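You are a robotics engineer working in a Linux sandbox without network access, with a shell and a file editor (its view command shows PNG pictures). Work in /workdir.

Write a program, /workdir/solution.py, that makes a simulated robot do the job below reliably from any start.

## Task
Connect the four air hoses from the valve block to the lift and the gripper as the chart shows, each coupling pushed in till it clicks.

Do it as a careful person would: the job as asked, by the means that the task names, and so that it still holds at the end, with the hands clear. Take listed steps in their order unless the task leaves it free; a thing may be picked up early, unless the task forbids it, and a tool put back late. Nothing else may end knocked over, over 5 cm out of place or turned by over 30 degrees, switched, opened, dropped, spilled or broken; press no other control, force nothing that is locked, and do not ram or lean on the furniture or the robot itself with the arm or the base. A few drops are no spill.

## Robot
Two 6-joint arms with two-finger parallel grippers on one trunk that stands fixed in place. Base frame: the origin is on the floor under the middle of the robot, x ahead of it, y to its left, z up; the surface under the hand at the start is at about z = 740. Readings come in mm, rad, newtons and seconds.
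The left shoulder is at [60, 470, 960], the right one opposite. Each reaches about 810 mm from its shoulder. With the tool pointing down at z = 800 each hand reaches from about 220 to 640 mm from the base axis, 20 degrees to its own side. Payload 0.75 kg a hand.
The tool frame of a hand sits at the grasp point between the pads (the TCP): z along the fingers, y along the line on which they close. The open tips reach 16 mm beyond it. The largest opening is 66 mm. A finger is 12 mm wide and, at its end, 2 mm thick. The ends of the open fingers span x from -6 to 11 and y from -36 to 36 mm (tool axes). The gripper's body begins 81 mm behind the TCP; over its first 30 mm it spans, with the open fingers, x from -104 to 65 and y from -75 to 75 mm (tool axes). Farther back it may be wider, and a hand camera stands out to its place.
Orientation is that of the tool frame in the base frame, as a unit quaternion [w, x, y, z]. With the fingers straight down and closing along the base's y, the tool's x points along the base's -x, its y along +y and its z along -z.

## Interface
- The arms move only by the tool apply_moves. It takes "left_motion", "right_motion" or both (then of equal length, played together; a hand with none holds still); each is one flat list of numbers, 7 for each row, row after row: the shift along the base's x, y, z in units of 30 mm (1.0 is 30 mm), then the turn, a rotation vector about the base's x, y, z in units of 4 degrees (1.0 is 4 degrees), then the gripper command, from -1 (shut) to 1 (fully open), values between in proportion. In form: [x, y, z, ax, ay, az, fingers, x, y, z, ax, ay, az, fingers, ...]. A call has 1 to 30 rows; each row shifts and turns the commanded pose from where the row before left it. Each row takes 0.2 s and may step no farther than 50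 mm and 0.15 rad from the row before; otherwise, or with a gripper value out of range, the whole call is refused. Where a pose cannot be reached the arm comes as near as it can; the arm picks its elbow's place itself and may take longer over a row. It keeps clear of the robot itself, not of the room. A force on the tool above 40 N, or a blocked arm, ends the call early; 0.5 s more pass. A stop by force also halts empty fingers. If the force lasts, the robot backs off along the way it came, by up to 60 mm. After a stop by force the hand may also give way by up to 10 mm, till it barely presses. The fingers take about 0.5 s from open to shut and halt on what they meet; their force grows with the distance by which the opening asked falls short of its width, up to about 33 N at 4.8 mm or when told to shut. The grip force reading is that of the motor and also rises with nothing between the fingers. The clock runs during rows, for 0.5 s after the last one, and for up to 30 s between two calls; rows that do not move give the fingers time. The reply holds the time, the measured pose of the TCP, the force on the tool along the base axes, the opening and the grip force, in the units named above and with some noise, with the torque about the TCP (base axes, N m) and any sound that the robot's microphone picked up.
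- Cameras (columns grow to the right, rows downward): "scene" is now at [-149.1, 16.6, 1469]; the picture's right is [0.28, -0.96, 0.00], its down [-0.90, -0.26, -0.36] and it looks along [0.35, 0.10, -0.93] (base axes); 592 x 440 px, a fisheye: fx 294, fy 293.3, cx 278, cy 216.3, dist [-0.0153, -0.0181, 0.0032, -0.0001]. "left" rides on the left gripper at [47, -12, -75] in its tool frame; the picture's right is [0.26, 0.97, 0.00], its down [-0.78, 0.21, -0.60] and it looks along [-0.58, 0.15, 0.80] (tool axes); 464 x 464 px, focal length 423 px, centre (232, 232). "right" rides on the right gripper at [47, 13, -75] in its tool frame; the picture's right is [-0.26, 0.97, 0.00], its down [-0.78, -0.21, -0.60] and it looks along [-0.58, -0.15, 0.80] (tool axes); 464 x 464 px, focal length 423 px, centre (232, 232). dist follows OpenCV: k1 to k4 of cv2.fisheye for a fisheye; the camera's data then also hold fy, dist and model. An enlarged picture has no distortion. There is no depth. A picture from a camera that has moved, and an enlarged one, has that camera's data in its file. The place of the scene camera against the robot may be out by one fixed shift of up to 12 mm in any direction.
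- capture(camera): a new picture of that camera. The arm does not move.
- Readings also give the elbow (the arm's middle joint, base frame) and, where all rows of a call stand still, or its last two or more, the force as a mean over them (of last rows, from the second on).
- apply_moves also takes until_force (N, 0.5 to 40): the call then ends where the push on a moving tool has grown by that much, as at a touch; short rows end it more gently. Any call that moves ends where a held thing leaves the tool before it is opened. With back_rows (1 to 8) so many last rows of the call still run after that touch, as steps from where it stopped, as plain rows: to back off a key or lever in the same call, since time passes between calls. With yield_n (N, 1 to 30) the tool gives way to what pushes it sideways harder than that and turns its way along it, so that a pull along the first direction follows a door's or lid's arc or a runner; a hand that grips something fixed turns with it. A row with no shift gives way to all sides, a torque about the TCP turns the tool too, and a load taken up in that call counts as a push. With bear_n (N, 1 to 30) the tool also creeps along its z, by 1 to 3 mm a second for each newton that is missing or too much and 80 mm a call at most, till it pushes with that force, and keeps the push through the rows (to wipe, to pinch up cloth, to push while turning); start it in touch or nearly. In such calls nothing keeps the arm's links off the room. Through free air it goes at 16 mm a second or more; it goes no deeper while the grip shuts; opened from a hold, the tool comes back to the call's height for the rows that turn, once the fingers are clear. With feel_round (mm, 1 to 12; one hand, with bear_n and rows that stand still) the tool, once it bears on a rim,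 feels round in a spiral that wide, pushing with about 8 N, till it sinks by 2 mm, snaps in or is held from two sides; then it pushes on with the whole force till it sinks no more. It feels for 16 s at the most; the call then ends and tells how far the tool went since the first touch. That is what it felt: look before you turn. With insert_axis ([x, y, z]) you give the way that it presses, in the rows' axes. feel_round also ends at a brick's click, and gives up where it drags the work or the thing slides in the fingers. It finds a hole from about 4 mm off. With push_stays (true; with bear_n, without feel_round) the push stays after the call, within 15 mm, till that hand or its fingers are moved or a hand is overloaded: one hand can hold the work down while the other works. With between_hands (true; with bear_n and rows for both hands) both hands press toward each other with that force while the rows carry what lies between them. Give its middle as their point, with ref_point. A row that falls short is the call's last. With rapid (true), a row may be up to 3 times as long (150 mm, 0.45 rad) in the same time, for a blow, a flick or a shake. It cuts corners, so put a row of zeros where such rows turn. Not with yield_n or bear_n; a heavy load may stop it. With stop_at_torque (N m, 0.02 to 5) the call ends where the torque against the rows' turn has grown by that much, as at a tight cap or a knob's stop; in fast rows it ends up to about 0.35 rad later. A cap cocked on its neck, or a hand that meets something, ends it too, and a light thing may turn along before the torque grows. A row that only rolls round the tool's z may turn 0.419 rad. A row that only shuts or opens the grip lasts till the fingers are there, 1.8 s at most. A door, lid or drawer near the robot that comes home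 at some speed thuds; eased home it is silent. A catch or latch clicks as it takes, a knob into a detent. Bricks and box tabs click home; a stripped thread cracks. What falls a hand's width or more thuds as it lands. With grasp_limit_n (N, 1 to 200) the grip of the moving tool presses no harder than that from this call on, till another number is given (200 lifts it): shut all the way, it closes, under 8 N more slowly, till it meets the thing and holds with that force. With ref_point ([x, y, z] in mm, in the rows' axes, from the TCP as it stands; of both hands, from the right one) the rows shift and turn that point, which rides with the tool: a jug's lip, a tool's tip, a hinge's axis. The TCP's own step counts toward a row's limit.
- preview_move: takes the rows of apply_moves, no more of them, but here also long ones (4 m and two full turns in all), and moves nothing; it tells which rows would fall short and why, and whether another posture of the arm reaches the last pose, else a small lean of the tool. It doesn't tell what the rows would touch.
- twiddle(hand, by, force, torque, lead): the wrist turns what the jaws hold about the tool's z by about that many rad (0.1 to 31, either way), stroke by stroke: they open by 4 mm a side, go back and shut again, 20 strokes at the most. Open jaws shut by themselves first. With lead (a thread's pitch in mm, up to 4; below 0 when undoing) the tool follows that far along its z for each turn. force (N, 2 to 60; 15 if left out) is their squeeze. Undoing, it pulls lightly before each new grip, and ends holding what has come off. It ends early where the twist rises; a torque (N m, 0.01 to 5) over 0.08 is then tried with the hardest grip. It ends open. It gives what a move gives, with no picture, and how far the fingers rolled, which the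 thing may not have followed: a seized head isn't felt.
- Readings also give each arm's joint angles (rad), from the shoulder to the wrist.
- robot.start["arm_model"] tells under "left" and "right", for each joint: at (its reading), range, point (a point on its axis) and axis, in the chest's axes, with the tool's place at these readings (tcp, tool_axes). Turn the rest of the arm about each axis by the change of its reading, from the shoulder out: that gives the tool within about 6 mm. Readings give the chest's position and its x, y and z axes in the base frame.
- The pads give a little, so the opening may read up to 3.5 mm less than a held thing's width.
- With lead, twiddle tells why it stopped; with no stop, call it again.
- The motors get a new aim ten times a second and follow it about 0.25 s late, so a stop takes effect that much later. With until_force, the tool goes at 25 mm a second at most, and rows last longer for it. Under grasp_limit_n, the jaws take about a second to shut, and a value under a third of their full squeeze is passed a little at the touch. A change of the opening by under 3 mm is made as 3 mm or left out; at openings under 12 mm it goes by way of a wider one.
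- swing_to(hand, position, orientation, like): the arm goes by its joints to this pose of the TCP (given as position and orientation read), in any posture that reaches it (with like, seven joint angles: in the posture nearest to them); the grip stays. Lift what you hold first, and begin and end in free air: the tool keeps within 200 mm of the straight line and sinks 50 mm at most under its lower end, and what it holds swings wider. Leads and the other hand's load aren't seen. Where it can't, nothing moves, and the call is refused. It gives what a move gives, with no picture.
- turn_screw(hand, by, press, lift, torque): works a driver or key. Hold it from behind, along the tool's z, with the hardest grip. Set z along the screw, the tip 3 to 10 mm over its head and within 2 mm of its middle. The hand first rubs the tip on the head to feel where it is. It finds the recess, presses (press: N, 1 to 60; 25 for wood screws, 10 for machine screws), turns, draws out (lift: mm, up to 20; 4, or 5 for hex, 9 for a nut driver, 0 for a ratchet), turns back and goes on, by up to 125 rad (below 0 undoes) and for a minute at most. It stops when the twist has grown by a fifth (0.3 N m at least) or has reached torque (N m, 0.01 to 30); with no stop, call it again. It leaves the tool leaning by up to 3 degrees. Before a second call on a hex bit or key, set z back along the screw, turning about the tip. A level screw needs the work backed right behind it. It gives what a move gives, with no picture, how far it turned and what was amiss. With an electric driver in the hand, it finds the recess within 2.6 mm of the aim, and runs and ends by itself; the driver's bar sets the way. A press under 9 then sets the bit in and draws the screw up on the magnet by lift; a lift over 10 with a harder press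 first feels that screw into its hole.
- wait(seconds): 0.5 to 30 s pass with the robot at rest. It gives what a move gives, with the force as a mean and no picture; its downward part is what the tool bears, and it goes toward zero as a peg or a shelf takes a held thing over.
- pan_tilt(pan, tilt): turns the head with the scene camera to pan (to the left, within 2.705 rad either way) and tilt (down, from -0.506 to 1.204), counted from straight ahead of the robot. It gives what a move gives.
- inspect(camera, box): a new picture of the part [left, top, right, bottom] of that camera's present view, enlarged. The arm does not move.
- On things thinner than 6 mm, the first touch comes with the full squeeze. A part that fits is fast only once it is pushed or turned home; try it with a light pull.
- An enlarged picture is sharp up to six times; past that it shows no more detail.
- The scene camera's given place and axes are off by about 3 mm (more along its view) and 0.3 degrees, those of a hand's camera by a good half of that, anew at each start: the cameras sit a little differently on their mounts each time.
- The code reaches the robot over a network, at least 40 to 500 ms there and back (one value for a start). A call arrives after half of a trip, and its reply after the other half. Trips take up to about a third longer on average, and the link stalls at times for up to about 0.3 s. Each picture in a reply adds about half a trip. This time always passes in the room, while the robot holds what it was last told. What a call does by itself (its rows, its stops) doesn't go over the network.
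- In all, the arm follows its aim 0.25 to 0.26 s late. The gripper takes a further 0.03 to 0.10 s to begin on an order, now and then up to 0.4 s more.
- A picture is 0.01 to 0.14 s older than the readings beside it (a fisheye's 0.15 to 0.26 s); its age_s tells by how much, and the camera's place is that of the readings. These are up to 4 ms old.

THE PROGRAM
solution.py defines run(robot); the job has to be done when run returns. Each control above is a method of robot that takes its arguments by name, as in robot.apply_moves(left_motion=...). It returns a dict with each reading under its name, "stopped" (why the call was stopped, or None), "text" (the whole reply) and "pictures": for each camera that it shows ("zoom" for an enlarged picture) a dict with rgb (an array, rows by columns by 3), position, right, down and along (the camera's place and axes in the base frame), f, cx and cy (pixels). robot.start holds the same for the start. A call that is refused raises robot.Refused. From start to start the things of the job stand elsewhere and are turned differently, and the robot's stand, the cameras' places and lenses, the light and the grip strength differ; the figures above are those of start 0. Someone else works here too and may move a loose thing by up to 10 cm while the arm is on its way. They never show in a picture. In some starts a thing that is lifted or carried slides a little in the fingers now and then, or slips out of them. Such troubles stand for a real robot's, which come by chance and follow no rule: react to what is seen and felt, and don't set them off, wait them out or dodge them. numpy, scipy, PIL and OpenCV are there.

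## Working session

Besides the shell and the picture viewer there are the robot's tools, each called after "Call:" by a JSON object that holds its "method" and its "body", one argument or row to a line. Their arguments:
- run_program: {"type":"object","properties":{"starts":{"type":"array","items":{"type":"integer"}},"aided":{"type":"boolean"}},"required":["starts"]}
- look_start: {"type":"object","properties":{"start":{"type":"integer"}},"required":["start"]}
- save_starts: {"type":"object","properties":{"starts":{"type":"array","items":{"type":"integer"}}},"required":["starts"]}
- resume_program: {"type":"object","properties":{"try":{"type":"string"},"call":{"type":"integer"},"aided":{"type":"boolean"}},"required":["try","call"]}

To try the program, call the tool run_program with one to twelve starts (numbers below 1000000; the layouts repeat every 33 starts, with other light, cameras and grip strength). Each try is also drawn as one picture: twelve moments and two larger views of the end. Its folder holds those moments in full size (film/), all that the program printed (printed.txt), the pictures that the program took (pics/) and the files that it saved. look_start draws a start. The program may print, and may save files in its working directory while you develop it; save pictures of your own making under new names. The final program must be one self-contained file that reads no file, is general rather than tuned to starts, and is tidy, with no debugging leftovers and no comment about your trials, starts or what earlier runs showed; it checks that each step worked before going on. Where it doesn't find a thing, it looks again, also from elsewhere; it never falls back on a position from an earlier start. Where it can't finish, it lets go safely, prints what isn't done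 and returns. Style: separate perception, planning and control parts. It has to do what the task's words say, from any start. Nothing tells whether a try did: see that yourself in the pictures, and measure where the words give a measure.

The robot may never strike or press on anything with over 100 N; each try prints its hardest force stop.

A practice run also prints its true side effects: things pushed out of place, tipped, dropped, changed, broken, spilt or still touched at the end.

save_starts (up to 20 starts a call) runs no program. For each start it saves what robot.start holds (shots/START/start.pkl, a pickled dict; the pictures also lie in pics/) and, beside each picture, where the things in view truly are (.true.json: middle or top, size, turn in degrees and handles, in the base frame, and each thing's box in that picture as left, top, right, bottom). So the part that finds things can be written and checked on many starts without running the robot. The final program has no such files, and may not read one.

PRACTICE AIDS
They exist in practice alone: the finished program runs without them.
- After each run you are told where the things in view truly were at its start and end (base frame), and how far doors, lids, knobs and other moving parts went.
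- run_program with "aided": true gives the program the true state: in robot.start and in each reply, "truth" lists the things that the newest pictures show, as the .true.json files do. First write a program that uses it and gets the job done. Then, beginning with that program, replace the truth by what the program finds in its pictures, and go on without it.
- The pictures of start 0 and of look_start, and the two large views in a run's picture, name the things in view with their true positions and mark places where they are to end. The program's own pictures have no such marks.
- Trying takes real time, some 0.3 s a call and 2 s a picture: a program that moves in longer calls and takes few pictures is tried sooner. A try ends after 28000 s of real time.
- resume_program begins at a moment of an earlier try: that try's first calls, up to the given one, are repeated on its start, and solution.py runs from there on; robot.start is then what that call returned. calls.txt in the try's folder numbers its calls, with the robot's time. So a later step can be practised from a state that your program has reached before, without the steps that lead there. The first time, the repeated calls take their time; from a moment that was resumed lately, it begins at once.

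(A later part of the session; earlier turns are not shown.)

```bash
cd /workdir; cat src/d_hoses.py
```

```text
# ======================================================================================
# Perception: colours and couplings
# ======================================================================================

TRACE_STEP = 5.0


def chroma(view):
    """White-balanced colour of each pixel as a complex number (its angle is the hue), and brightness."""
    if "chroma" not in view.cache:
        rgb = cv2.GaussianBlur(view.rgb.astype(np.float32), (0, 0), 0.6)
        top = rgb.max(axis=2)
        grey = rgb[(np.ptp(rgb, axis=2) < 0.27 * top) & (top > 70) & (top < 250)]
        if len(grey) > 2000:
            cast = np.median(grey / grey.mean(axis=1, keepdims=True), axis=0)
            rgb = rgb / cast.astype(np.float32)
        red, green, blue = np.moveaxis(rgb, 2, 0)
        view.cache["chroma"] = red - (green + blue) / 2 + 0.866j * (green - blue), rgb.max(axis=2)
    return view.cache["chroma"]


def strength(view, colour):
    """How much of a hose's colour each pixel has."""
    if colour not in view.cache:
        turned = chroma(view)[0] * np.exp(-1j * HUES[colour] * DEG)
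        width = HUE_WIDTHS[colour] * DEG
        view.cache[colour] = np.float32(np.abs(turned) * np.clip(3 - 2 * np.abs(np.angle(turned)) / width, 0, 1))
    return view.cache[colour]


def colour_mask(view, colour):
    if ("mask", colour) not in view.cache:
        amount = strength(view, colour)
        peak = cv2.dilate(amount, np.ones((5, 5), np.uint8))
        view.cache["mask", colour] = np.uint8((amount > PURITIES[colour] * chroma(view)[1] + 4) & (amount > 0.45 * peak))
    return view.cache["mask", colour]


def outline(view, coupling, spacing=1.5):
    """Points, in the coupling's own frame, at which its colour ends in the picture; and the outward normals."""
    pixels = view.project(coupling.to_world(HEX_VERTICES))
    ring = cv2.convexHull(np.float32(pixels), returnPoints=False).ravel()
    points, normals = [], []
    for i, j in zip(ring, np.roll(ring, -1)):
        side = pixels[j] - pixels[i]
        apart = spacing / 2 if i // 6 == j // 6 else spacing
        count = min(int(norm(side) / max(apart * view.scale(coupling.middle), 2)), 30)
        normal = unit([side[1], -side[0]])
        for t in (np.arange(count) + 0.5) / max(count, 1):
            points.append(HEX_VERTICES[i] * (1 - t) + HEX_VERTICES[j] * t)
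            normals.append(normal * np.sign(normal @ (pixels[i] - pixels.mean(axis=0))))
    points, normals = np.reshape(points, (-1, 3)), np.reshape(normals, (-1, 2))
    eye = coupling.frame @ (view.position - coupling.middle)
    if abs(eye[0]) < HEX_HALF:
        return points, normals
    # An end face shows. The metal on it hides part of its far edge; there the colour ends at the metal's foot.
    end, radius = (HEX_HALF, NIPPLE_RADIUS) if eye[0] > 0 else (-HEX_HALF, FERRULE_RADIUS)
    toward = unit(eye * [0, 1, 1])
    sideways = np.cross([1, 0, 0], toward)
    shown = (np.abs(points[:, 0] - end) > 0.01) | (np.abs(points @ sideways) > radius + 0.3)
    angles = np.linspace(-0.9, 0.9, np.sum(~shown))[:, None]
    foot = [end, 0, 0] + radius * (np.cos(angles) * toward + np.sin(angles) * sideways)
    outward = unit(view.project(coupling.along(end)) - pixels.mean(axis=0))
    return np.vstack([points[shown], foot]), np.vstack([normals[shown], np.tile(outward, (len(foot), 1))])


def find_outline(view, colour, coupling, reach):
    """Where the colour ends near each outline point: (points, normals, pixels) of those found."""
    points, normals = outline(view, coupling)
    pixels = view.project(coupling.to_world(points))
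    span = max(reach * view.scale(coupling.middle), 1.5) + 2.5
    steps = np.arange(-span, span, 0.5)
    across = pixels[:, None] + steps[:, None] * normals[:, None]
    profile = sample(strength(view, colour), across)
    purity = np.minimum(profile / (sample(chroma(view)[1], across) + 10), 0.4)
    merit = (purity[:, :-8] - 1.5 * purity[:, 8:]) * (1 - 0.4 * np.abs(steps[4:-4]) / span)
    rows, best = np.arange(len(pixels)), merit.argmax(axis=1)
    drop = np.maximum(-np.gradient(profile, axis=1), 0) * (np.abs(np.arange(len(steps)) - best[:, None] - 4) <= 6)
    weight = np.maximum(drop - 0.3 * drop.max(axis=1, keepdims=True), 0) + 1e-9
    edges = pixels + (weight @ steps / weight.sum(axis=1))[:, None] * normals
    good = (merit[rows, best] > 0.1) & view.inside(edges, 3)
    return points[good], normals[good], edges[good]


def fit_coupling(views, colour, coupling, prior=None, reaches=(4, 2.5, 1.5, 0.8)):
    """Fits the hex body to its outline in the views; `prior` gives further residuals of a pose."""
    prior = prior or near_to(coupling, 10.0, 0.5)
    for reach in reaches:
        found = [(view, *find_outline(view, colour, coupling, reach)) for view in views]

        def misses(candidate):
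            return np.concatenate([np.sum((view.project(candidate.to_world(points)) - edges) * normals, axis=1)
                                   for view, points, normals, edges in found])

        soft = np.concatenate([np.full(len(edges), max(0.25 * reach * view.scale(coupling.middle), 0.5))
                               for view, _, _, edges in found])
        for _ in range(5):
            weights = 0.8 / np.sqrt(1 + (misses(coupling) / soft) ** 2)
            trials = [coupling] + [coupling.nudged(step) for step in np.eye(6) * 1e-3]
            r = np.array([np.r_[misses(trial) * weights, prior(trial)] for trial in trials])
            slope = (r[1:] - r[0]) / 1e-3
            damping = np.diag([0.01] * 3 + [10.0] * 3)
            coupling = coupling.nudged(-np.linalg.solve(slope @ slope.T + damping, slope @ r[0]))
    return coupling


def near_to(expected, shift, tilt):
    """A prior for `fit_coupling`: within about `shift` mm and `tilt` rad of this pose."""
    return lambda c: np.r_[(c.middle - expected.middle) / shift, (c.axis - expected.axis) / tilt]


def support(view, colour, coupling, reach=0.8):
    """The share of the coupling's outline that the picture bears out."""
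    return len(find_outline(view, colour, coupling, reach)[0]) / max(len(outline(view, coupling)[0]), 1)


def agreement(view, colour, coupling):
    """Like `support`, but each outline point counts only as far as it is right to a pixel."""
    points, normals, edges = find_outline(view, colour, coupling, 0.3)
    misses = np.sum((view.project(coupling.to_world(points)) - edges) * normals, axis=1)
    return np.sum(1 / (1 + misses ** 2)) / max(len(outline(view, coupling)[0]), 1)


def coverage(view, colour, points):
    pixels = view.project(points)
    return sample(np.float32(colour_mask(view, colour)), pixels) * view.inside(pixels)


def thick_patches(view, colour, scale):
    """Middles of the patches of a colour that are about as big as a coupling, the likeliest first."""
    mask = cv2.morphologyEx(colour_mask(view, colour), cv2.MORPH_CLOSE, np.ones((3, 3), np.uint8))
    depth = cv2.distanceTransform(mask, cv2.DIST_L2, 5) / scale
    count, labels, stats, middles = cv2.connectedComponentsWithStats(np.uint8(depth > 3.6))
    areas = stats[:, cv2.CC_STAT_AREA] / scale ** 2
    fitting = [i for i in range(1, count) if 6 < areas[i] < 520 and depth[labels == i].max() < 11]
    return [middles[i] for i in sorted(fitting, key=lambda i: abs(np.log(areas[i] / 150)))]


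def thin_strands(view, colour, scale):
    """Pixels of each long, thin patch of a colour, the longest first."""
    mask = colour_mask(view, colour)
    depth = cv2.distanceTransform(mask, cv2.DIST_L2, 5) / scale
    count, labels, stats, _ = cv2.connectedComponentsWithStats(mask)
    fitting = [i for i in range(1, count) if stats[i, 2:4].max() > 25 * scale and np.mean(depth[labels == i]) < 2.2]
    return sorted((np.argwhere(labels == i)[:, ::-1] for i in fitting), key=len, reverse=True)


def best_axis(views, colour, middle):
    """The direction in which a hex body, with a hose behind it and none in front, best fills the masks."""
    height = np.linspace(-1, 1, 400)
    angle = np.arange(400) * np.pi * (3 - np.sqrt(5))
    axes = np.c_[np.sqrt(1 - height[:, None] ** 2) * np.c_[np.cos(angle), np.sin(angle)], height]
    probes = np.array([(s, w, 1) for s in (-12, -8, 8, 12) for w in (-4.5, 0, 4.5)]
                      + [(s, w, -1) for s in (-12, -6, 0, 6, 12) for w in (-9, 9)]
                      + [(s, 0, -0.5 * np.sign(s)) for s in (-30, -27, -24, 24, 27, 30)])
    score = 0
    for view in views:
        sideways = unit(np.cross(axes, middle - view.position))
        points = middle + probes[:, :1] * axes[:, None] + probes[:, 1:2] * sideways[:, None]
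        score = score + coverage(view, colour, points) @ probes[:, 2]
    return axes[np.argmax(score)]


def hose_behind(views, colour, coupling):
    """Above zero if the hose joins the coupling at its tail, below zero if at the supposed nipple."""
    def joins(sign):
        stubs = np.array([coupling.circle(sign * distance, 2.5, 8) for distance in (23, 24, 25, 27)])
        return np.mean([coverage(view, colour, stubs).max(axis=1) for view in views])
    return joins(-1) - joins(1)


def find_couplings(views, colour, near):
    """Every coupling of this colour that shows in at least two of the views."""
    patches = [(view, view.rays(pixel)) for view in views for pixel in thick_patches(view, colour, view.scale(near))[:5]]
    found = []
    for (first, a), (second, b) in itertools.combinations(patches, 2):
        if first is second or a @ b > np.cos(8 * DEG):
            continue
        s, t = np.linalg.lstsq(np.c_[a, -b], second.position - first.position, rcond=None)[0]
        ends = np.array([first.position + s * a, second.position + t * b])
        middle = ends.mean(axis=0)
        if norm(ends[0] - ends[1]) > 9 or norm(middle - near) > 170 or any(norm(c.middle - middle) < 11 for c in found):
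            continue
        axis = best_axis(views, colour, middle)
        fits = [fit_coupling(views, colour, Coupling(middle, sign * axis).nudged(np.r_[0, 0, 0, axis * roll]))
                for sign in (1, -1) for roll in (0, 30 * DEG)]
        # A loose coupling lies flat or hangs; it doesn't point upward.
        coupling = max(fits, key=lambda c: np.mean([support(view, colour, c, 0.3) for view in views])
                       + 0.5 * hose_behind(views, colour, c) - max(c.axis[2], 0.2))
        is_new = all(norm(c.middle - coupling.middle) > 11 for c in found)
        if is_new and sorted(support(view, colour, coupling, 2.0) for view in views)[-2] > 0.55:
            found.append(coupling)
    return found


def clearly_seen(views, colour, coupling):
    return sorted(support(view, colour, coupling, 0.5) for view in views)[-2] > 0.88


def off_hose(view, colour, points):
    """How many millimetres points seem to lie off the middle of a hose, 5 at the most; 3 if out of view."""
    if ("gap", colour) not in view.cache:
        mask = colour_mask(view, colour)
        view.cache["gap", colour] = cv2.distanceTransform(1 - mask, cv2.DIST_L2, 5) - cv2.distanceTransform(mask, cv2.DIST_L2, 5)
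    pixels = view.project(points)
    off = HOSE_RADIUS + sample(view.cache["gap", colour], pixels) / view.scale(points)
    # Deep inside a patch of the colour is no proof of a hose.
    return np.where(view.inside(pixels), np.abs(np.clip(off, -2.5, 5)), 3)


def trace_hose(views, colour, coupling, bench):
    """Follows the hose from a coupling to its other end. Returns evenly spaced points, NaN where it isn't clearly seen."""
    cube = np.array(list(itertools.product((-1, 0, 1), repeat=3)))
    bends = np.vstack([0.2 * cube, 0.55 * cube])
    offsets = (6 * cube[:, None] + 2 * cube).reshape(-1, 3)
    paths, headings = (coupling.tail + offsets)[:, None], np.tile(-coupling.axis, (len(offsets), 1))
    costs = norm(offsets) ** 2 / 4 + (offsets @ coupling.axis) ** 2
    for _ in range(round(HOSE_LENGTH / TRACE_STEP)):
        turned = unit(headings[:, None] + bends)
        points = paths[:, -1:] + 1.03 * TRACE_STEP * turned     # the search zigzags a little
        costs = np.ravel(costs[:, None] + 4 * np.mean([off_hose(view, colour, points) ** 2 for view in views], axis=0)
                         + 60 * norm(turned - headings[:, None]) ** 2 + np.maximum(bench - points[..., 2], 0) ** 2)
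        order = np.argsort(costs)
        firsts = np.unique(np.int64(points.reshape(-1, 3)[order] // 2) @ [1, 10 ** 3, 10 ** 6], return_index=True)[1]
        kept = order[np.sort(firsts)[:400]]
        parents, choices = np.divmod(kept, len(bends))
        paths = np.concatenate([paths[parents], points[parents, choices, None]], axis=1)
        doubles_back = np.any(norm(paths[:, :-4] - paths[:, -1:]) < 8, axis=1)
        headings, costs = turned[parents, choices], costs[kept] + 100 * doubles_back
    path = ndimage.gaussian_filter1d(paths[0], 0.8, axis=0, mode="nearest")
    # A point is pinned down by two views that see it on the hose from different sides.
    sides = [unit(np.cross(np.gradient(path, axis=0), path - view.position)) * (off_hose(view, colour, path) < 2.4)[:, None]
             for view in views]
    pinned = np.max([norm(np.cross(a, b)) for a in sides for b in sides], axis=0) > 0.25
    return np.where(pinned[:, None], path, np.nan)


def hose_pieces(course):
    """The pieces of a traced hose by which the coupling at the start of its course can be carried."""
    return [Coupling(course[i], course[i - 2] - course[i + 2], lead=i * TRACE_STEP)
            for i in range(round(HANDY_LEAD / TRACE_STEP), round(LONGEST_LEAD / TRACE_STEP) + 1, 3)
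            if np.isfinite(course[i - 2:i + 3]).all()]


def search_spots(views, colour, bench, chart):
    """Places where the hands' cameras should look for a hose's couplings, the likeliest first."""
    patches, strands = [], []
    for view in views:
        scale = view.scale(view.on_level(view.size / 2, bench))
        card = np.float32(view.project([chart.point(*at) for at in ((-210, 0), (210, 0), (210, 300), (-210, 300))]))

        def on_bench(pixel):
            x, y, _ = view.on_level(pixel, bench)
            return 150 < x < 720 and abs(y) < 680 and cv2.pointPolygonTest(card, tuple(map(float, pixel)), False) < 0

        patches += [view.on_level(p, bench + HEX_RADIUS) for p in thick_patches(view, colour, scale) if on_bench(p)]
        strands += [view.on_level(s, bench) for s in thin_strands(view, colour, scale) if on_bench(s.mean(axis=0))]
    strands = sorted(strands, key=len, reverse=True)[:3]
    patches.sort(key=lambda patch: not any(norm(strand - patch).min() < 40 for strand in strands))
    ends = [strand[pick(strand[:, 0])] for pick in (np.argmin, np.argmax) for strand in strands]
    anywhere = [np.array([x, y, bench]) for x in (240, 450) for y in (500, 300, 100, -100, -300, -500)]
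    spots = []
    for spot in patches[:4] + ends + anywhere:
        if all(norm(spot - earlier) > 40 for earlier in spots):
            spots.append(spot)
    return spots


def clutter(views, points):
    """A cost for the share of these points at which all views show a hose."""
    return 30 * max(np.min([coverage(view, colour, points) for view in views], axis=0).mean() for colour in HUES)


def fit_held(view, colour, held, tool):
    """The pose, in the tool's frame, of the coupling between the fingers; or None."""
    def fit(tilt, roll, freedom, reaches):
        guess = held.nudged(np.r_[0, 0, 0, roll * held.axis + [0, tilt, 0]] * DEG)
        loosely = near_to(guess, 3.0, freedom)

        def prior(coupling):
            c = coupling.seen_from(*tool)
            return np.r_[loosely(c), c.middle[1] / 1.5, c.axis[1] / 0.01]

        coupling = fit_coupling([view], colour, guess.moved(*tool), prior, reaches)
        return agreement(view, colour, coupling) - 0.005 * abs(tilt), coupling.seen_from(*tool)

    rough = [(tilt, roll, 0.03, (8, 4, 2, 1, 0.5)) for tilt in (0, 12, -12) for roll in (0, 20, -20)]
    fine = [(tilt, 0, 0.15, (1, 0.5, 0.3, 0.3)) for tilt in (4, -4)]
    for trials in (rough, fine):
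        score, held = max((fit(*trial) for trial in trials), key=lambda result: result[0])
    return held if score > 0.25 else None


def protrusion(view, colour, mouth):
    """How far the coupling in a socket stands proud of it; None if none is seen there."""
    def prior(coupling):
        return np.r_[(coupling.along(HEX_HALF) - mouth)[:2] / 0.3, coupling.axis[:2] / 0.02]

    fits = [fit_coupling([view], colour, Coupling(mouth + (HEX_HALF + height) * UP, -UP, direction(roll * DEG)), prior)
            for height in (0, 4, 8) for roll in (0, 30)]
    best = max(fits, key=lambda coupling: agreement(view, colour, coupling))
    return best.middle[2] - mouth[2] - HEX_HALF if support(view, colour, best) > 0.3 else None


def find_socket(view, expected):
    """The middle of a socket's mouth, from the place and size of its bright ring; and how clearly it shows (0 to 1)."""
    image = np.log(view.whiteness() + 8)
    image[[0, -1]] = image[:, [0, -1]] = np.nan
    angles = np.linspace(0, 2 * np.pi, 32, endpoint=False)
    circle = np.c_[np.cos(angles), np.sin(angles), np.zeros(32)]
    ray = unit(expected - view.position)
    sideways = unit(np.cross(ray, UP))
    frame = np.array([sideways, np.cross(ray, sideways), ray])
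    best = expected
    for across, count, along in ((5.0, 51, [0]), (0.4, 9, np.arange(-5, 5.1, 1)), (0.1, 5, np.arange(-1, 1.1, 0.25))):
        spread = np.linspace(-across, across, count)
        middles = best + np.array(list(itertools.product(spread, spread, along))) @ frame
        inner, ring, outer = (sample(image, view.project(middles[:, None] + radius * circle))
                              for radius in (RING_RADIUS - 0.7, RING_RADIUS, RING_RADIUS + 0.7))
        contrasts = np.nan_to_num(np.tanh(2 * (ring - [inner, outer])))
        score = np.mean(contrasts.mean(axis=0) + contrasts.min(axis=0), axis=1)
        best = middles[score.argmax()]
    return best, max(score.max(), 0) / 2


# ======================================================================================
# Perception: the chart
# ======================================================================================

def find_chart(view, bench):
    """The chart and the colours of its rows from the top down, found by its four bars; or None."""
    bars = []
    for colour in HUES:
        count, labels, stats, _ = cv2.connectedComponentsWithStats(colour_mask(view, colour))
        for i in 1 + np.argsort(-stats[1:, cv2.CC_STAT_AREA])[:6]:
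            pixels = np.argwhere(labels == i)[:, ::-1].astype(float)
            if len(pixels) < 150:
                break
            spread, axes = np.linalg.eigh(np.cov(pixels.T))
            width, length = np.sqrt(12 * np.abs(spread))
            if 9 * width < length < 26 * width and len(pixels) > 0.88 * width * length:
                ends = pixels.mean(axis=0) + np.outer([-0.5, 0.5], length * axes[:, 1])
                bars.append((colour, sorted(ends, key=lambda end: -heading_of(view.rays(end)))))
                break
    if len(bars) < len(HUES):
        return None
    bars.sort(key=lambda bar: -view.rays(bar[1])[:, 2].sum())
    seen = np.array([ends for _, ends in bars])

    def misses(x):
        return (view.project(Chart([x[0], x[1], bench], x[2]).bar_ends()) - seen).ravel()

    fit = least_squares(misses, [*view.on_level(seen[-1].mean(axis=0), bench + 20)[:2], 0], loss="soft_l1")
    chart = Chart([*fit.x[:2], bench], fit.x[2])
    if np.median(np.abs(fit.fun)) > 4 * view.scale(chart.foot):
        return None
    return chart, [colour for colour, _ in bars]


def last_word(view, corners, words):
    """The last of so many words in a field, as a normalised pattern; zeros if there is no writing."""
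    size = np.int32(5 * norm(corners[[1, 3]] - corners[0]))
    grey = np.float32(view.flattened(view.project(corners), *size.tolist())).mean(axis=2)
    paper, darkest = np.percentile(grey, [70, 1])
    ink = np.clip((paper - grey) / max(paper - darkest, 25), 0, 1)
    labels, _ = ndimage.label(ink > 0.45)
    letters = [i + 1 for i, (rows, _) in enumerate(ndimage.find_objects(labels))
               if 0.22 * size[1] < rows.stop - rows.start < size[1]]
    rows, columns = (np.unique(index) for index in np.nonzero(np.isin(labels, letters)))
    if len(columns) < 5:
        return np.zeros(64 * 24)
    first = columns[np.diff(columns).argmax() + 1] if words > 1 else columns[0]
    word = cv2.resize(ink[rows[0]:rows[-1] + 1, first:columns[-1] + 1], (64, 24), interpolation=cv2.INTER_AREA)
    word = cv2.GaussianBlur(word, (0, 0), 1.0).ravel()
    return unit(word - word.mean())


def read_chart(view, chart, colours, blocks, block_views):
    """For each colour its two ports, by comparing the chart's writing with the blocks' labels; or None."""
    wiring = {colour: [] for colour in colours}
    for column, kinds, words in ((Chart.NUMBER, ["valve"], 1), (Chart.GOAL, ["lift", "gripper"], 2)):
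        ports = [(kind, i) for kind in kinds for i in range(len(blocks[kind].sockets()))]
        labels = np.array([last_word(block_views[kind], blocks[kind].labels()[i], 1) for kind, i in ports])
        likeness = np.array([last_word(view, field, words) for field in chart.fields(column)]) @ labels.T
        rows, chosen = linear_sum_assignment(-likeness)
        if np.sum((likeness[rows, chosen] > 0.7) & (likeness.argmax(axis=1) == chosen)) < len(rows) - 1:
            return None
        for colour, i in zip(colours, chosen):
            wiring[colour].append(ports[i])
    return wiring
```

```bash
cd /workdir; cat src/f_arm.py; cat dev/trace.py; cat dev/drops.py
```

```text
# ======================================================================================
# Control: arms
# ======================================================================================

class Arm:
    """Readings and command of one arm. Postures are true ones, that is, with the calibration applied."""

    STIFFNESS = np.array([58.0, 280.0, 240.0, 57.0, 57.0, 57.0]) * 1000     # N mm for one rad

    def __init__(self, hand, calibration, reply):
        self.hand, self.calibration, self.kinematics = hand, calibration, calibration.kinematics[hand]
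        self.take_in(reply)
        self.opening = float(self.read("finger_gap"))
        self.held = None                # the coupling between the fingers, in the tool's frame
        self.firm = False               # whether it is held well enough for plugging
        self.anchor()

    def anchor(self):
        """Notes that the robot's command equals the measured pose, as it does after a stop."""
        self.command, self.commanded_pose, self.aim = self.read_joints(), self.read_pose, self.read_joints()
        self.way, self.trim = np.zeros(6), np.zeros(6)

    def read(self, name):
        return np.array(self.reply[f"{self.hand}_{name}"], float)

    def take_in(self, reply):
        self.reply = reply
        self.read_pose = self.read("position"), Rotation.from_quat(np.roll(self.read("orientation"), -1)).as_matrix()

    def read_joints(self):
        """The joint readings, refined with the more finely read pose of the tool."""
        q = self.read("joint angles")[JOINTS]
        return q + self.kinematics.step(q, *self.read_pose, damping=150.0)

    def pose(self):
        return self.calibration.true_pose(self.hand, self.read_joints(), *self.read_pose)

    def posture(self):
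        return self.read_joints() + self.calibration.offsets(self.hand)

    def goal(self):
        """The posture that the present command stands for."""
        return self.aim + self.calibration.offsets(self.hand)

    def is_empty(self):
        return self.read("finger_gap") < 1.5

    def coupling(self):
        return self.held.moved(*self.pose())

    def sag_and_slack(self, q):
        """How far gravity bends each joint, and how far friction holds it back."""
        k = self.kinematics
        elbow, wrist, tcp, _, _ = k.chain(q)
        levers = np.diff([k.shoulder, elbow, wrist, tcp], axis=0) @ direction(q[0] * k.sign[0]) / [300, 300, 200]
        sag = np.r_[0, levers @ [15, 10.3, 5.5], levers @ [0, 10.9, 0.85], -0.039 * k.jacobian(q)[2, 3:5], 0]
        return sag / 1000, np.array([5.7, max(0.66 * abs(sag[1]), 4), 6.9, 2, 1.5, 4]) / 1000

    def command_for(self, q, way=None):
        """The command that brings the arm to posture q; `way` is the sense in which each joint gets there."""
        aim = q - self.calibration.offsets(self.hand)
        if way is None:
            way = np.where(np.abs(aim - self.aim) > 2e-4, np.sign(aim - self.aim), self.way)
        self.trim = np.where(way == self.way, self.trim, 0)
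        self.aim, self.way = aim, way
        sag, slack = self.sag_and_slack(q)
        return np.clip(aim - sag + way * slack + self.trim, self.kinematics.low + 0.01, self.kinematics.high - 0.01)

    def way_toward(self, q, heading):
        """The sense in which each joint turns when the tool moves in this direction; 0 if it hardly turns."""
        position, axes = self.kinematics.pose(q)
        rates = self.kinematics.step(q, position + heading, axes)
        return np.sign(rates) * (np.abs(rates) > 2e-4)


class Driver:
    """All calls to the robot go through here."""

    def __init__(self, robot, calibration):
        self.robot, self.clicks, self.time = robot, 0, robot.start["time_s"]
        self.arms = {hand: Arm(hand, calibration, robot.start) for hand in HANDS}

    def call(self, name, **arguments):
        try:
            reply = getattr(self.robot, name)(**arguments)
        except self.robot.Refused as refusal:
            raise Setback(f"{name} was refused: {refusal}") from refusal
        self.clicks += bool(re.search(r"heard:.*(snap|click)", reply.get("text") or ""))
        if "left_position" in reply:
            self.time = reply["time_s"]
            for arm in self.arms.values():
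                arm.take_in(reply)
        return reply

    def take_over(self, hand):
        """Sets the robot's command to a known one, under which the arm stays where it is."""
        arm = self.arms[hand]
        command = arm.command_for(arm.posture(), np.zeros(6))
        position, axes = arm.kinematics.pose(command)
        self.call("swing_to", hand=hand, position=position.tolist(), like=np.insert(command, 2, 0).tolist(),
                  orientation=np.roll(Rotation.from_matrix(axes).as_quat(), 1).tolist())
        arm.command, arm.commanded_pose = command, (position, axes)

    def rows(self, hand, commands):
        arm = self.arms[hand]
        poses = [arm.commanded_pose] + [arm.kinematics.pose(command) for command in commands]
        return np.array([[*(p1 - p0) / 30, *turn_vector(r1 @ r0.T) / (4 * DEG), np.clip(arm.opening / 33 - 1, -1, 1)]
                         for (p0, r0), (p1, r1) in zip(poses, poses[1:])])

    def send(self, commands):
        """Plays the joint commands of one or both hands, splitting steps that are too long for one row."""
        rows = np.array([self.rows(hand, joints) for hand, joints in commands.items()])
        parts = 1 + np.int32(np.maximum(norm(rows[..., :3]) / 1.5, norm(rows[..., 3:6]) / 1.9).max(axis=0))
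        commands = {hand: np.vstack([np.linspace(a, b, count + 1)[1:] for a, b, count
                                     in zip([self.arms[hand].command, *joints], joints, parts)])
                    for hand, joints in commands.items()}
        for first in range(0, parts.sum(), 30):
            batch = {hand: joints[first:first + 30] for hand, joints in commands.items()}
            reply = self.call("apply_moves", **{f"{hand}_motion": self.rows(hand, joints).ravel().tolist()
                                                for hand, joints in batch.items()})
            for hand, joints in batch.items():
                arm = self.arms[hand]
                arm.command, arm.commanded_pose = joints[-1], arm.kinematics.pose(joints[-1])
            if reply["stopped"] or "out of reach" in reply["text"]:
                for hand in batch:
                    self.arms[hand].anchor()
                raise Setback(reply["stopped"] or "a pose was out of reach")

    def follow(self, paths, speed=35.0):
        """Takes one or both arms along their paths, at up to `speed` mm a row, easing in and out."""
        def lengths(hand):
            poses = [self.arms[hand].kinematics.pose(q) for q in paths[hand]]
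            return [max(norm(p1 - p0), 280 * norm(turn_vector(r1 @ r0.T)), 180 * np.abs(change).max(), 1e-3)
                    for (p0, r0), (p1, r1), change in zip(poses, poses[1:], np.diff(paths[hand], axis=0))]

        paths = {hand: np.array([self.arms[hand].goal(), *path]) for hand, path in paths.items()}
        covered = np.cumsum([0, *np.max([lengths(hand) for hand in paths], axis=0)])
        count = int(1.5 * covered[-1] / speed) + 3
        legs = math.ceil(count / 26)
        t = np.linspace(0, 1, math.ceil(count / legs) + 1)[1:]
        for leg in range(legs):
            marks = (leg + np.r_[t * t * (3 - 2 * t), 1, 1]) / legs * covered[-1]
            self.send({hand: [self.arms[hand].command_for(np.array([np.interp(mark, covered, joint) for joint in path.T]))
                              for mark in marks] for hand, path in paths.items()})

    def settle(self, hand, q, heading, point, tolerance):
        """Brings a point of the tool to its place in posture q, each joint's slack taken up for a move on."""
        arm = self.arms[hand]
        position, axes = arm.kinematics.pose(q)
        way = np.where(arm.way_toward(q, heading) < 0, -1.0, 1.0)
        back = way * (2 * arm.sag_and_slack(q)[1] + 0.003)
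        for gain in (0.9, 0.6, 0.5, 0.4, 0.4):
            command = arm.command_for(q, way)
            self.send({hand: [command - back * share for share in (1, 1, 0.6, 0.3, 0.12, 0, 0, 0)]})
            here, turned = arm.pose()
            arm.trim += gain * arm.kinematics.step(arm.posture(), position, axes)
            miss = here + turned @ point - position - axes @ point
            if norm(miss - 0.6 * heading * (heading @ miss)) < tolerance:
                return

    def creep(self, hand, q, rows):
        """Goes on from `settle` to a posture close by."""
        arm = self.arms[hand]
        shares = np.r_[np.sin(np.linspace(0, np.pi / 2, rows + 1)[1:]), 1, 1]
        way = arm.way_toward(q, unit(arm.kinematics.pose(q)[0] - arm.kinematics.pose(arm.goal())[0]))
        self.send({hand: [arm.command_for(step, way) for step in arm.goal() + np.outer(shares, q - arm.goal())]})

    def ease_off(self, hand):
        """Stops pressing on whatever the hand has come down on."""
        arm = self.arms[hand]
        if arm.read("contact_force")[2] > 9:
            self.send({hand: [arm.command_for(arm.posture(), arm.way)] * 2})

    def grip(self, hand, opening):
        """Sets the fingers and returns the opening that they reach."""
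        arm = self.arms[hand]
        arm.opening = opening
        self.send({hand: [arm.command] * 3})
        return float(arm.read("finger_gap"))

    def bear(self, hand, over, axes, force):
        """Pushes the held coupling down with this force (below zero: pulls), keeping its nipple over a point.

        The joints are springs, so a force is a command that lies beyond the pose. Returns the nipple's place."""
        arm = self.arms[hand]
        tip = np.r_[over[:2], arm.coupling().tip[2]]
        q = arm.posture()
        q = q + arm.kinematics.step(q, tip - axes @ arm.held.tip, axes)
        command = arm.command_for(q, np.sign(force) * arm.way_toward(q, -UP))
        command = command - force * arm.kinematics.jacobian(q, tip)[2] / arm.STIFFNESS
        try:
            self.send({hand: [(arm.command + command) / 2] + [command] * 3})
        except Setback:
            self.take_over(hand)
            if arm.is_empty():
                raise
        return arm.coupling().tip


# ======================================================================================
# Control: cameras
# ======================================================================================

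class Eyes:
    """Takes pictures and hands them over as calibrated views."""

    def __init__(self, driver, calibration, start):
        self.driver, self.calibration = driver, calibration
        self.whole = {camera: View(camera, picture) for camera, picture in start["pictures"].items()}
        self.mounts = {}
        for hand, arm in driver.arms.items():
            position, axes = arm.read_pose
            self.mounts[hand] = axes.T @ (self.whole[hand].read_position - position), axes.T @ self.whole[hand].read_axes

    def view(self, camera, picture):
        view = View(camera, picture)
        if camera in HANDS:
            # A hand's picture also tells where that hand has come to rest since the last reading.
            arm, (place, mount) = self.driver.arms[camera], self.mounts[camera]
            axes = view.read_axes @ mount.T
            arm.read_pose = view.read_position - axes @ place, axes
            view.joints = arm.read_joints()
        return self.calibration.correct(view)

    def picture(self, camera):
        return self.view(camera, self.driver.call("capture", camera=camera)["pictures"][camera])

    def turn_head(self, pan, tilt):
        self.driver.call("pan_tilt", pan=pan, tilt=tilt)
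        self.driver.call("wait", seconds=0.5)
        self.whole["scene"] = self.picture("scene")

    def close_up(self, camera, point, width):
        """An enlarged picture of so many millimetres round a point."""
        whole = self.whole[camera]
        if camera in HANDS:
            arm, (place, mount) = self.driver.arms[camera], self.mounts[camera]
            position, axes = arm.read_pose
            whole.read_position, whole.read_axes, whole.joints = position + axes @ place, axes @ mount, arm.read_joints()
        self.calibration.correct(whole)
        half = min(width / 2 * whole.focal[0] / norm(point - whole.position), whole.size.min() / 2 - 1)
        middle = np.clip(whole.project(point), half + 0.5, whole.size - half - 0.5)
        reply = self.driver.call("inspect", camera=camera, box=np.r_[middle - half, middle + half].tolist())
        return self.view(camera, reply["pictures"]["zoom"])

# ---- development only
import sys, pickle, time, traceback; sys.path.insert(0,'/workdir/dev')
from rec import Rec, Enough
_LIMITS=dict(limit=2000,wall=3900); _MAXSET=6
_run=run; _G={}
def _fmt(v):
    if isinstance(v,Coupling): return f"C{v.middle.round(1)}{v.axis.round(2)}"+(f"L{v.lead:.0f}" if v.lead else "")
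    if isinstance(v,Grasp): return f"G({v.hand[0]} in{v.inward.round(2)} t{v.tilt/DEG:.0f} f{v.flip} o{v.opening} d{v.depth} c{v.cost:.1f} {_fmt(v.coupling)})"
    if isinstance(v,View): return f"V{getattr(v,'idx','')}"
    if isinstance(v,np.ndarray): return str(v.round(1)) if v.size<=3 else ''
    if isinstance(v,float): return f"{v:.2f}"
    if isinstance(v,list) and len(v)>4: return ''
    if isinstance(v,(list,tuple)): return '('+' '.join(map(_fmt,v))+')'
    if isinstance(v,dict): return '' if len(v)>4 else '{'+' '.join(f"{_fmt(k)}:{_fmt(x)}" for k,x in v.items())+'}'
    if isinstance(v,(str,int,bool,type(None),np.bool_)): return str(v)
    return ''
def _say(*a):
    r=_G['robot']; print(f"{r.n:4d} {r.last['time_s']:6.1f} p{r.npic}",*a,file=_G['f'],flush=True)
def _trace(cls,name,before=True,after=False,extra=None):
    g=globals(); f=getattr(cls,name) if cls else g[name]
    def w(*a,**k):
        if before: _say(name,*map(_fmt,a)); _G['robot'].tag=name
        r=f(*a,**k)
        if after: _say('  ',name,'' if before else ' '.join(map(_fmt,a)),'->',_fmt(r),extra(r,*a) if extra else '')
        return r
    setattr(cls,name,w) if cls else g.__setitem__(name,w)
def _truth(job,p):
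    T=[t for t in (_G['robot'].last.get('truth') or []) if t['name']==f'{job.colour} coupling' and norm(np.array(t['centre'])-p)<60]
    return ' '.join(f"T{t['centre']} {t['tilt']}" for t in T[:1])
def _bear(r,d,hand,over,axes,force):
    a=d.arms[hand]; j=_G['job']; F=a.read('mean force' if hand+'_mean force' in a.reply else 'contact_force')
    return f"d{(r-_G['mouth']).round(1)} rot{(turn_vector(a.pose()[1]@axes.T)/DEG).round(1)} F{F.round(0)} gap{a.read('finger_gap')} clk{d.clicks} "+_truth(j,r)
def _settle(r,d,hand,q,heading,point,tol):
    a=d.arms[hand]; P,Q=a.pose(); p,R=a.kinematics.pose(q)
    return f"miss{(P+Q@point-p-R@point).round(1)} trim{(a.trim*1000).round(1)} way{a.way}"
for n in 'pick_up hand_over follow_hose search_bench take take_other_end lay_down plug recover connect let_go calibrate inspect_plugs'.split(): _trace(Job,n)
_trace(Job,'look_for',False,True)
_trace(Job,'check_hold',False,True,lambda r,j,h:f"tilt{np.arctan2(j.arms[h].held.axis[2],j.arms[h].held.axis[0])/DEG:.1f} along{(FINGERTIP-j.arms[h].held.middle)@j.arms[h].held.axis:.1f} tip{j.arms[h].held.tip.round(1)}")
_trace(Job,'wait_for_rest',False,True); _trace(None,'trace_hose',False,True,lambda r,*a:''.join('.x'[int(k)] for k in np.isfinite(r[::2,0]))+str(r[-1].round()))
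_trace(Driver,'grip',False,True,lambda r,d,h,o:f"miss{(d.arms[h].pose()[0]-d.arms[h].kinematics.pose(d.arms[h].goal())[0]).round(1)}")
_trace(None,'find_socket',False,True,lambda r,v,e:str((r[0]-e).round(1)))
_trace(None,'protrusion',False,True); _trace(Planner,'stir'); _trace(Planner,'rolled'); _trace(Job,'withdraw')
_b=Driver.bear
def _bb(d,hand,over,axes,force):
    r=_b(d,hand,over,axes,force); _say('    bear',force,_bear(r,d,hand,over,axes,force)); return r
Driver.bear=_bb
_s=Driver.settle
def _ss(*a):
    n=_G['robot'].n; r=_s(*a); _say('    settle',_G['robot'].n-n,_settle(r,*a)); return r
Driver.settle=_ss
_trace(Driver,'creep',False,True,lambda r,d,h,q,n:f"miss{(d.arms[h].pose()[0]-d.arms[h].kinematics.pose(q)[0]).round(1)}")
_p=Job.feel_for_bore
def _pp(j,hand,mouth,axes):
    _G['mouth']=mouth; _say('  feel_begin'); r=_p(j,hand,mouth,axes); _say('  feel_for_bore',r); return r
Job.feel_for_bore=_pp
_trace(Job,'push_home',False,True)
_v=Eyes.view
def _vv(e,c,p):
    v=_v(e,c,p); r=_G['robot']; v.idx=r.npic-1; j=_G['job']
    r.log[-1].update(pose=(v.position,v.axes),colour=j.colour,tool={h:a.pose() for h,a in j.arms.items()},held={h:(k.middle,k.axis,k.corner) for h,k in j.holds().items()})
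    return v
Eyes.view=_vv
_i=Job.__init__
def _ii(j,robot): _G['job']=j; _i(j,robot)
Job.__init__=_ii
def _si(s,*a):
    Exception.__init__(s,*a); _say('SETBACK',*a); _G['sb']=_G.get('sb',0)+1
    if _G['sb']>_MAXSET: raise Enough()
Setback.__init__=_si
def run(robot):
    robot=_G['robot']=Rec(robot,**_LIMITS); _G['f']=open('trace.txt','w'); robot.say=_say
    try: _run(robot)
    except Enough: print('cut off by the development guard')
    except Exception: _say(traceback.format_exc()); print(traceback.format_exc()[-300:])
    finally:
        j=_G['job']; _say('END cpu',round(time.process_time()),'wall',round(time.time()-robot.t0),'plugged',len(j.plugged)); robot.save(); pickle.dump((list(j.calibration.blocks),j.calibration.pack()),open('cal.pkl','wb'))

# ---- development only: lets couplings go on purpose, to practise the recovery
import os
_ST=int(re.findall(r'\d+',os.path.basename(os.getcwd()))[-1]) if re.findall(r'\d+',os.path.basename(os.getcwd())) else -1
def _drop(j,hand,why):
    _say('INJECT',why,hand); j.driver.grip(hand,20); j.driver.call('wait',seconds=1); j.driver.grip(hand,0); _G['sb']=_G.get('sb',0)-1
    raise Setback('let go for practice')
_done=set(); _ss0=Job.sight_socket; _w0=Job.wait_for_rest
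def _sight(j,hand,socket,heading,side):
    if _INJ(j) and j.plugged_end() is not None and j.colour not in _done:
        _done.add(j.colour); a=j.arms[hand]
        if (len(_done)+_ST)%3==0 and _ST>109 or _ST<=109 and len(_done)==3:
            a.firm=False; _say('INJECT unfit'); _G['sb']=_G.get('sb',0)-1; raise Setback('unfit for practice')
        j.driver.follow({hand:j.planner.line(hand,a.goal(),(10,60,100,30)[(len(_done)+_ST)%4]*UP)},15); _drop(j,hand,'second')
    return _ss0(j,hand,socket,heading,side)
def _wait(j,place):
    if _INJ(j) and len(j.plugged)==(2,4,6)[_ST%3] and j.colour not in _done and len(j.holds())==1:
        _done.add(j.colour); _drop(j,list(j.holds())[0],'whole')
    return _w0(j,place)
_INJ=lambda j:100<=_ST<200
Job.sight_socket=_sight; Job.wait_for_rest=_wait
```

```bash
cd /workdir; cat src/a_geometry.py src/b_parts.py
```

```text
import contextlib
import functools
import itertools
import math
import re
from collections import namedtuple

import cv2
import numpy as np
from scipy import ndimage
from scipy.optimize import least_squares, linear_sum_assignment
from scipy.spatial import cKDTree
from scipy.spatial.transform import Rotation

# ======================================================================================
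# Geometry (mm and rad)
# ======================================================================================

HANDS = ("left", "right")
OTHER = {"left": "right", "right": "left"}
SIDE = {"left": 1.0, "right": -1.0}
UP = np.array([0.0, 0.0, 1.0])
DEG = np.pi / 180
JOINTS = [0, 1, 3, 4, 5, 6]


def norm(v):
    return np.linalg.norm(v, axis=-1)


def unit(v):
    v = np.asarray(v, float)
    return v / np.maximum(norm(v), 1e-9)[..., None]


def wrap(angle):
    return (angle + np.pi) % (2 * np.pi) - np.pi


def turn(vector):
    return cv2.Rodrigues(np.asarray(vector, float))[0]


def turn_vector(matrix):
    return Rotation.from_matrix(matrix).as_rotvec()


def turn_x(angle):
    c, s = math.cos(angle), math.sin(angle)
    return np.array([[1.0, 0.0, 0.0], [0.0, c, -s], [0.0, s, c]])


def turn_y(angle):
    c, s = math.cos(angle), math.sin(angle)
    return np.array([[c, 0.0, s], [0.0, 1.0, 0.0], [-s, 0.0, c]])


def turn_z(angle):
    c, s = math.cos(angle), math.sin(angle)
    return np.array([[c, -s, 0.0], [s, c, 0.0], [0.0, 0.0, 1.0]])


def turn_between(a, b):
    """The shortest turn that takes direction a to direction b."""
    axis = np.cross(a, b)
    return turn(unit(axis) * np.arctan2(norm(axis), np.dot(a, b)))


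def orthonormal(matrix):
    u, _, vt = np.linalg.svd(matrix)
    return u @ vt


def heading_of(v):
    return np.arctan2(v[1], v[0])


def direction(heading):
    return turn_z(heading)[:, 0]


def level(v):
    return v * np.array([1.0, 1.0, 0.0])


def tool_axes(heading, lean):
    """Fingers down, then leaned so that they point toward the heading."""
    return turn_z(heading) @ turn_y(np.pi - lean)


class Kinematics:
    """Closed-form kinematics of one arm, sized from the robot's own arm model."""

    def __init__(self, model, chest):
        at = np.array(model["at"])[JOINTS]
        points = np.array(model["point"])[JOINTS] + chest
        axes = np.array(model["axis"])[JOINTS]
        tcp = np.array(model["tcp"]) + chest
        self.low, self.high = np.array(model["range"])[JOINTS].T
        self.shoulder = points[1]
        upper, fore, hand = points[2] - points[1], points[4] - points[2], tcp - points[4]
        self.upper, self.fore, self.hand = norm(upper), norm(fore), norm(hand)
        self.sign = np.sign([axes[0][2], 1, 1, axes[3] @ fore, 1, axes[5] @ hand])
        outward = turn_z(self.sign[0] * at[0])[:, 0]
        self.crank = np.arctan2(upper @ outward, upper[2]) - at[1]

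    def chain(self, q):
        """Elbow, wrist, TCP, tool axes and the six joint axes."""
        a = q * self.sign
        base = turn_z(a[0])
        elbow = self.shoulder + base @ turn_y(a[1] + self.crank)[:, 2] * self.upper
        fore = base @ turn_y(a[1] + a[2] - np.pi / 2) @ turn_x(a[3])
        wrist = elbow + fore[:, 0] * self.fore
        tool = fore @ turn_y(a[4]) @ turn_x(a[5]) @ turn_y(np.pi / 2)
        axes = np.array([UP, base[:, 1], base[:, 1], fore[:, 0], fore[:, 1], tool[:, 2]])
        return elbow, wrist, wrist + tool[:, 2] * self.hand, tool, axes * self.sign[:, None]

    def pose(self, q):
        return self.chain(q)[2:4]

    def jacobian(self, q, point=None):
        elbow, wrist, tcp, _, axes = self.chain(q)
        pivots = np.array([self.shoulder, self.shoulder, elbow, wrist, wrist, wrist])
        return np.vstack([np.cross(axes, (tcp if point is None else point) - pivots).T, axes.T])

    def step(self, q, position, axes, damping=10.0):
        """The small change of the joints that takes the tool from posture q to a pose close by."""
        here, turned = self.pose(q)
        slope = self.jacobian(q) * np.array([1, 1, 1, 150, 150, 150])[:, None]
        miss = np.r_[position - here, 150 * turn_vector(axes @ turned.T)]
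        return np.linalg.solve(slope.T @ slope + damping ** 2 * np.eye(6), slope.T @ miss)

    def arm_angles(self, wrist):
        """The first three joints for this place of the wrist, or None if it is out of reach."""
        d = wrist - self.shoulder
        reach = norm(d)
        if not 60 < reach < self.upper + self.fore - 0.5:
            return None
        at_shoulder = np.arccos((self.upper ** 2 + reach ** 2 - self.fore ** 2) / (2 * self.upper * reach))
        at_elbow = np.arccos((self.upper ** 2 + self.fore ** 2 - reach ** 2) / (2 * self.upper * self.fore))
        slope = np.arccos(d[2] / reach) - at_shoulder
        return np.array([heading_of(d) * self.sign[0], slope - self.crank, np.pi - at_elbow + self.crank])

    def solve(self, position, axes, margin=0.15):
        """The posture for this pose, clear of the joints' limits and of a straight wrist; or None."""
        arm = self.arm_angles(position - axes[:, 2] * self.hand)
        if arm is None:
            return None
        fore = turn_z(arm[0] * self.sign[0]) @ turn_y(arm[1] + arm[2] - np.pi / 2)
        m = fore.T @ axes @ turn_y(-np.pi / 2)
        wrist = [np.arctan2(m[1, 0], -m[2, 0]), np.arccos(np.clip(m[0, 0], -1, 1)), np.arctan2(m[0, 1], m[0, 2])]
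        q = np.r_[arm, wrist * self.sign[3:]]
        return q if self.leeway(q) > margin else None

    def leeway(self, q):
        """How far a posture is from a joint limit, a straight elbow and a straight wrist."""
        return min(np.min(q - self.low), np.min(self.high - q), q[2] - self.crank - 0.2, q[4] - 0.1)

    def shifted(self, q, shift, margin=0.03):
        """The posture that continues q with the tool moved by `shift`, or None."""
        position, axes = self.pose(q)
        moved = self.solve(position + shift, axes, margin)
        return moved if moved is not None and np.abs(moved - q).max() < 1.3 else None


# ======================================================================================
# The parts of the job
# ======================================================================================

BENCH_Z = 740.0                     # nominal; refined by the calibration
BLOCK_HEIGHT = 40.3                 # bench to the labels on a block's top
SOCKET_HEIGHT = 16.0
RING_RADIUS = 3.85                  # the bright ring round a socket's bore
HEX_RADIUS, HEX_HALF = 7.0, 14.0    # a coupling's coloured body
NIPPLE_RADIUS, NIPPLE_LENGTH = 3.0, 13.0
FERRULE_RADIUS, FERRULE_LENGTH = 4.5, 8.0
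TAIL_LENGTH = HEX_HALF + FERRULE_LENGTH
HEX_VERTICES = np.array([[end, HEX_RADIUS * math.cos(k * np.pi / 3), HEX_RADIUS * math.sin(k * np.pi / 3)]
                         for end in (HEX_HALF, -HEX_HALF) for k in range(6)])
HOSE_LENGTH, HOSE_RADIUS, HOSE_BEND = 363.0, 3.0, 30.0
HANDY_LEAD, LONGEST_LEAD = 35.0, 215.0      # how far behind a coupling its hose is gripped
HUES = {"red": 2.0, "yellow": 49.0, "green": 131.0, "blue": 222.0}
HUE_WIDTHS = {"red": 8.0, "yellow": 12.0, "green": 20.0, "blue": 14.0}
PURITIES = {"red": 0.24, "yellow": 0.27, "green": 0.16, "blue": 0.22}     # least saturation

# A block's frame lies in the middle of its row of port labels, x toward the sockets.
BLOCK_SHAPES = {
    "valve": dict(ports=(75, 25, -25, -75), label=(10, 13), socket_x=24.1, name_x=-12.1, name_half=60,
                  boxes=[(-12, 66, -104, 104, 0), (-19, 75, -125, 125, -33), (44, 66, -92, 92, 20)]),
    "lift": dict(ports=(28, -28), label=(9, 22), socket_x=25.0, name_x=-13.3, name_half=30,
                 boxes=[(-13, 41, -84, 54, 0), (-22, 51, -100, 71, -33)]),
    "gripper": dict(ports=(28, -28), label=(9, 22), socket_x=25.0, name_x=-13.3, name_half=40,
                    boxes=[(-13, 41, -54, 54, 0), (-8, 36, -86, -54, -8), (-22, 51, -100, 71, -33)]),
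}

Box = namedtuple("Box", "middle axes half")


def rectangle(middle, up, left):
    """Corners as a reader sees them: top left, top right, bottom right, bottom left."""
    middle, up, left = (np.array(v, float) for v in (middle, up, left))
    return np.array([middle + up + left, middle + up - left, middle - up - left, middle - up + left])


class Block:
    """The valve block, the lift or the gripper, screwed to the bench."""

    def __init__(self, kind, origin, yaw):
        self.kind, self.shape = kind, BLOCK_SHAPES[kind]
        self.origin, self.yaw = np.array(origin, float), yaw

    def to_world(self, points):
        return np.asarray(points, float) @ turn_z(self.yaw).T + self.origin

    def labels(self):
        """Corners of the port labels and, last, of the name plate on the front."""
        s = self.shape
        tops = [rectangle([0, y, 0], [s["label"][0], 0, 0], [0, s["label"][1], 0]) for y in s["ports"]]
        return self.to_world(tops + [rectangle([s["name_x"], 0, -18.3], [0, 0, 9.1], [0, s["name_half"], 0])])

    def sockets(self):
        return self.to_world([[self.shape["socket_x"], y, SOCKET_HEIGHT] for y in self.shape["ports"]])

    def boxes(self):
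        axes = turn_z(self.yaw)
        parts = [Box(self.to_world([(x0 + x1) / 2, (y0 + y1) / 2, top - 50]), axes, [(x1 - x0) / 2, (y1 - y0) / 2, 50])
                 for x0, x1, y0, y1, top in self.shape["boxes"]]
        return parts + [Box(socket - 10 * UP, axes, [8, 8, 10]) for socket in self.sockets()]


class Chart:
    """The leaning card. Each row has a valve port's number, a coloured bar and where the hose goes."""

    ROWS = (193, 139, 85, 31)
    NUMBER, BAR, GOAL = (-177, -123), (-123, 41), (41, 197)

    def __init__(self, foot, yaw):
        self.foot, self.axes = np.array(foot, float), turn_z(yaw) @ turn_y(29.5 * DEG)

    def point(self, right, up):
        return self.foot + self.axes @ [0, -right, up]

    def bar_ends(self):
        return np.array([[self.point(right, row - 7) for right in self.BAR] for row in self.ROWS])

    def fields(self, column):
        """Corners of the writing in one column, row by row."""
        half = (column[1] - column[0]) / 2 - 4
        return [rectangle(self.point(np.mean(column), row), 16.5 * self.axes[:, 2], half * self.axes[:, 1])
                for row in self.ROWS]

    def box(self):
        return Box(self.point(0, 150) + 40 * self.axes[:, 0], self.axes, [52, 222, 162])


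class Coupling:
    """Middle of the hex body, direction of the nipple, and direction of one hex corner.

    With a `lead` it stands for a piece of hose, gripped in the coupling's stead, that far behind it."""

    def __init__(self, middle, axis, corner=None, lead=0.0):
        self.middle, self.axis, self.lead = np.array(middle, float), unit(axis), lead
        if corner is None:
            corner = np.cross(self.axis, UP if abs(self.axis[2]) < 0.99 else [1, 0, 0])
        self.corner = unit(corner - self.axis * (self.axis @ corner))

    @property
    def tip(self):
        return self.middle + self.axis * (HEX_HALF + NIPPLE_LENGTH)

    @property
    def tail(self):
        return self.middle - self.axis * TAIL_LENGTH

    @property
    def rest(self):
        """The length of hose behind the tail."""
        return HOSE_LENGTH - (self.lead + TAIL_LENGTH if self.lead else 0)

    def along(self, distances):
        return self.middle + np.asarray(distances, float)[..., None] * self.axis

    def moved(self, position, axes):
        return Coupling(position + axes @ self.middle, axes @ self.axis, axes @ self.corner, self.lead)

    def seen_from(self, position, axes):
        return self.moved(-axes.T @ position, axes.T)

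    def nudged(self, change):
        axes = turn(change[3:])
        return Coupling(self.middle + change[:3], axes @ self.axis, axes @ self.corner)

    def frame(self):
        return np.array([self.axis, self.corner, np.cross(self.axis, self.corner)])

    def to_world(self, points):
        return self.middle + np.asarray(points, float) @ self.frame

    def circle(self, distance, radius, count):
        angles = np.arange(count) * 2 * np.pi / count
        return self.to_world(np.c_[np.full(count, distance), radius * np.cos(angles), radius * np.sin(angles)])

    def dangling_mate(self):
        """About where the hose's other coupling hangs when only this one is held."""
        return hanging_from(self.tail, -self.axis, self.rest)

    def on_offer(self):
        """About where a second hand can take over: at the coupling if the hose is held, else at the hose."""
        if self.lead:
            return hanging_from(self.middle, self.axis, self.lead)
        return Coupling(self.tail - HANDY_LEAD * self.axis, self.axis, lead=HANDY_LEAD)


def hanging_from(point, outward, length):
    """About where a coupling hangs on so much hose, which leaves a point in this direction."""
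    first = np.arccos(np.clip(-outward[2], -1, 1)) / 2
    last = 2 * np.arctan(np.tan(first / 2) * np.exp(-length / HOSE_BEND))
    ahead = unit(level(outward))
    axis = np.sin(2 * last) * ahead - np.cos(2 * last) * UP
    drop = length - 2 * HOSE_BEND * (np.cos(last) - np.cos(first))
    return Coupling(point + 1.2 * HOSE_BEND * (np.sin(first) - np.sin(last)) * ahead - drop * UP + TAIL_LENGTH * axis, axis)
```

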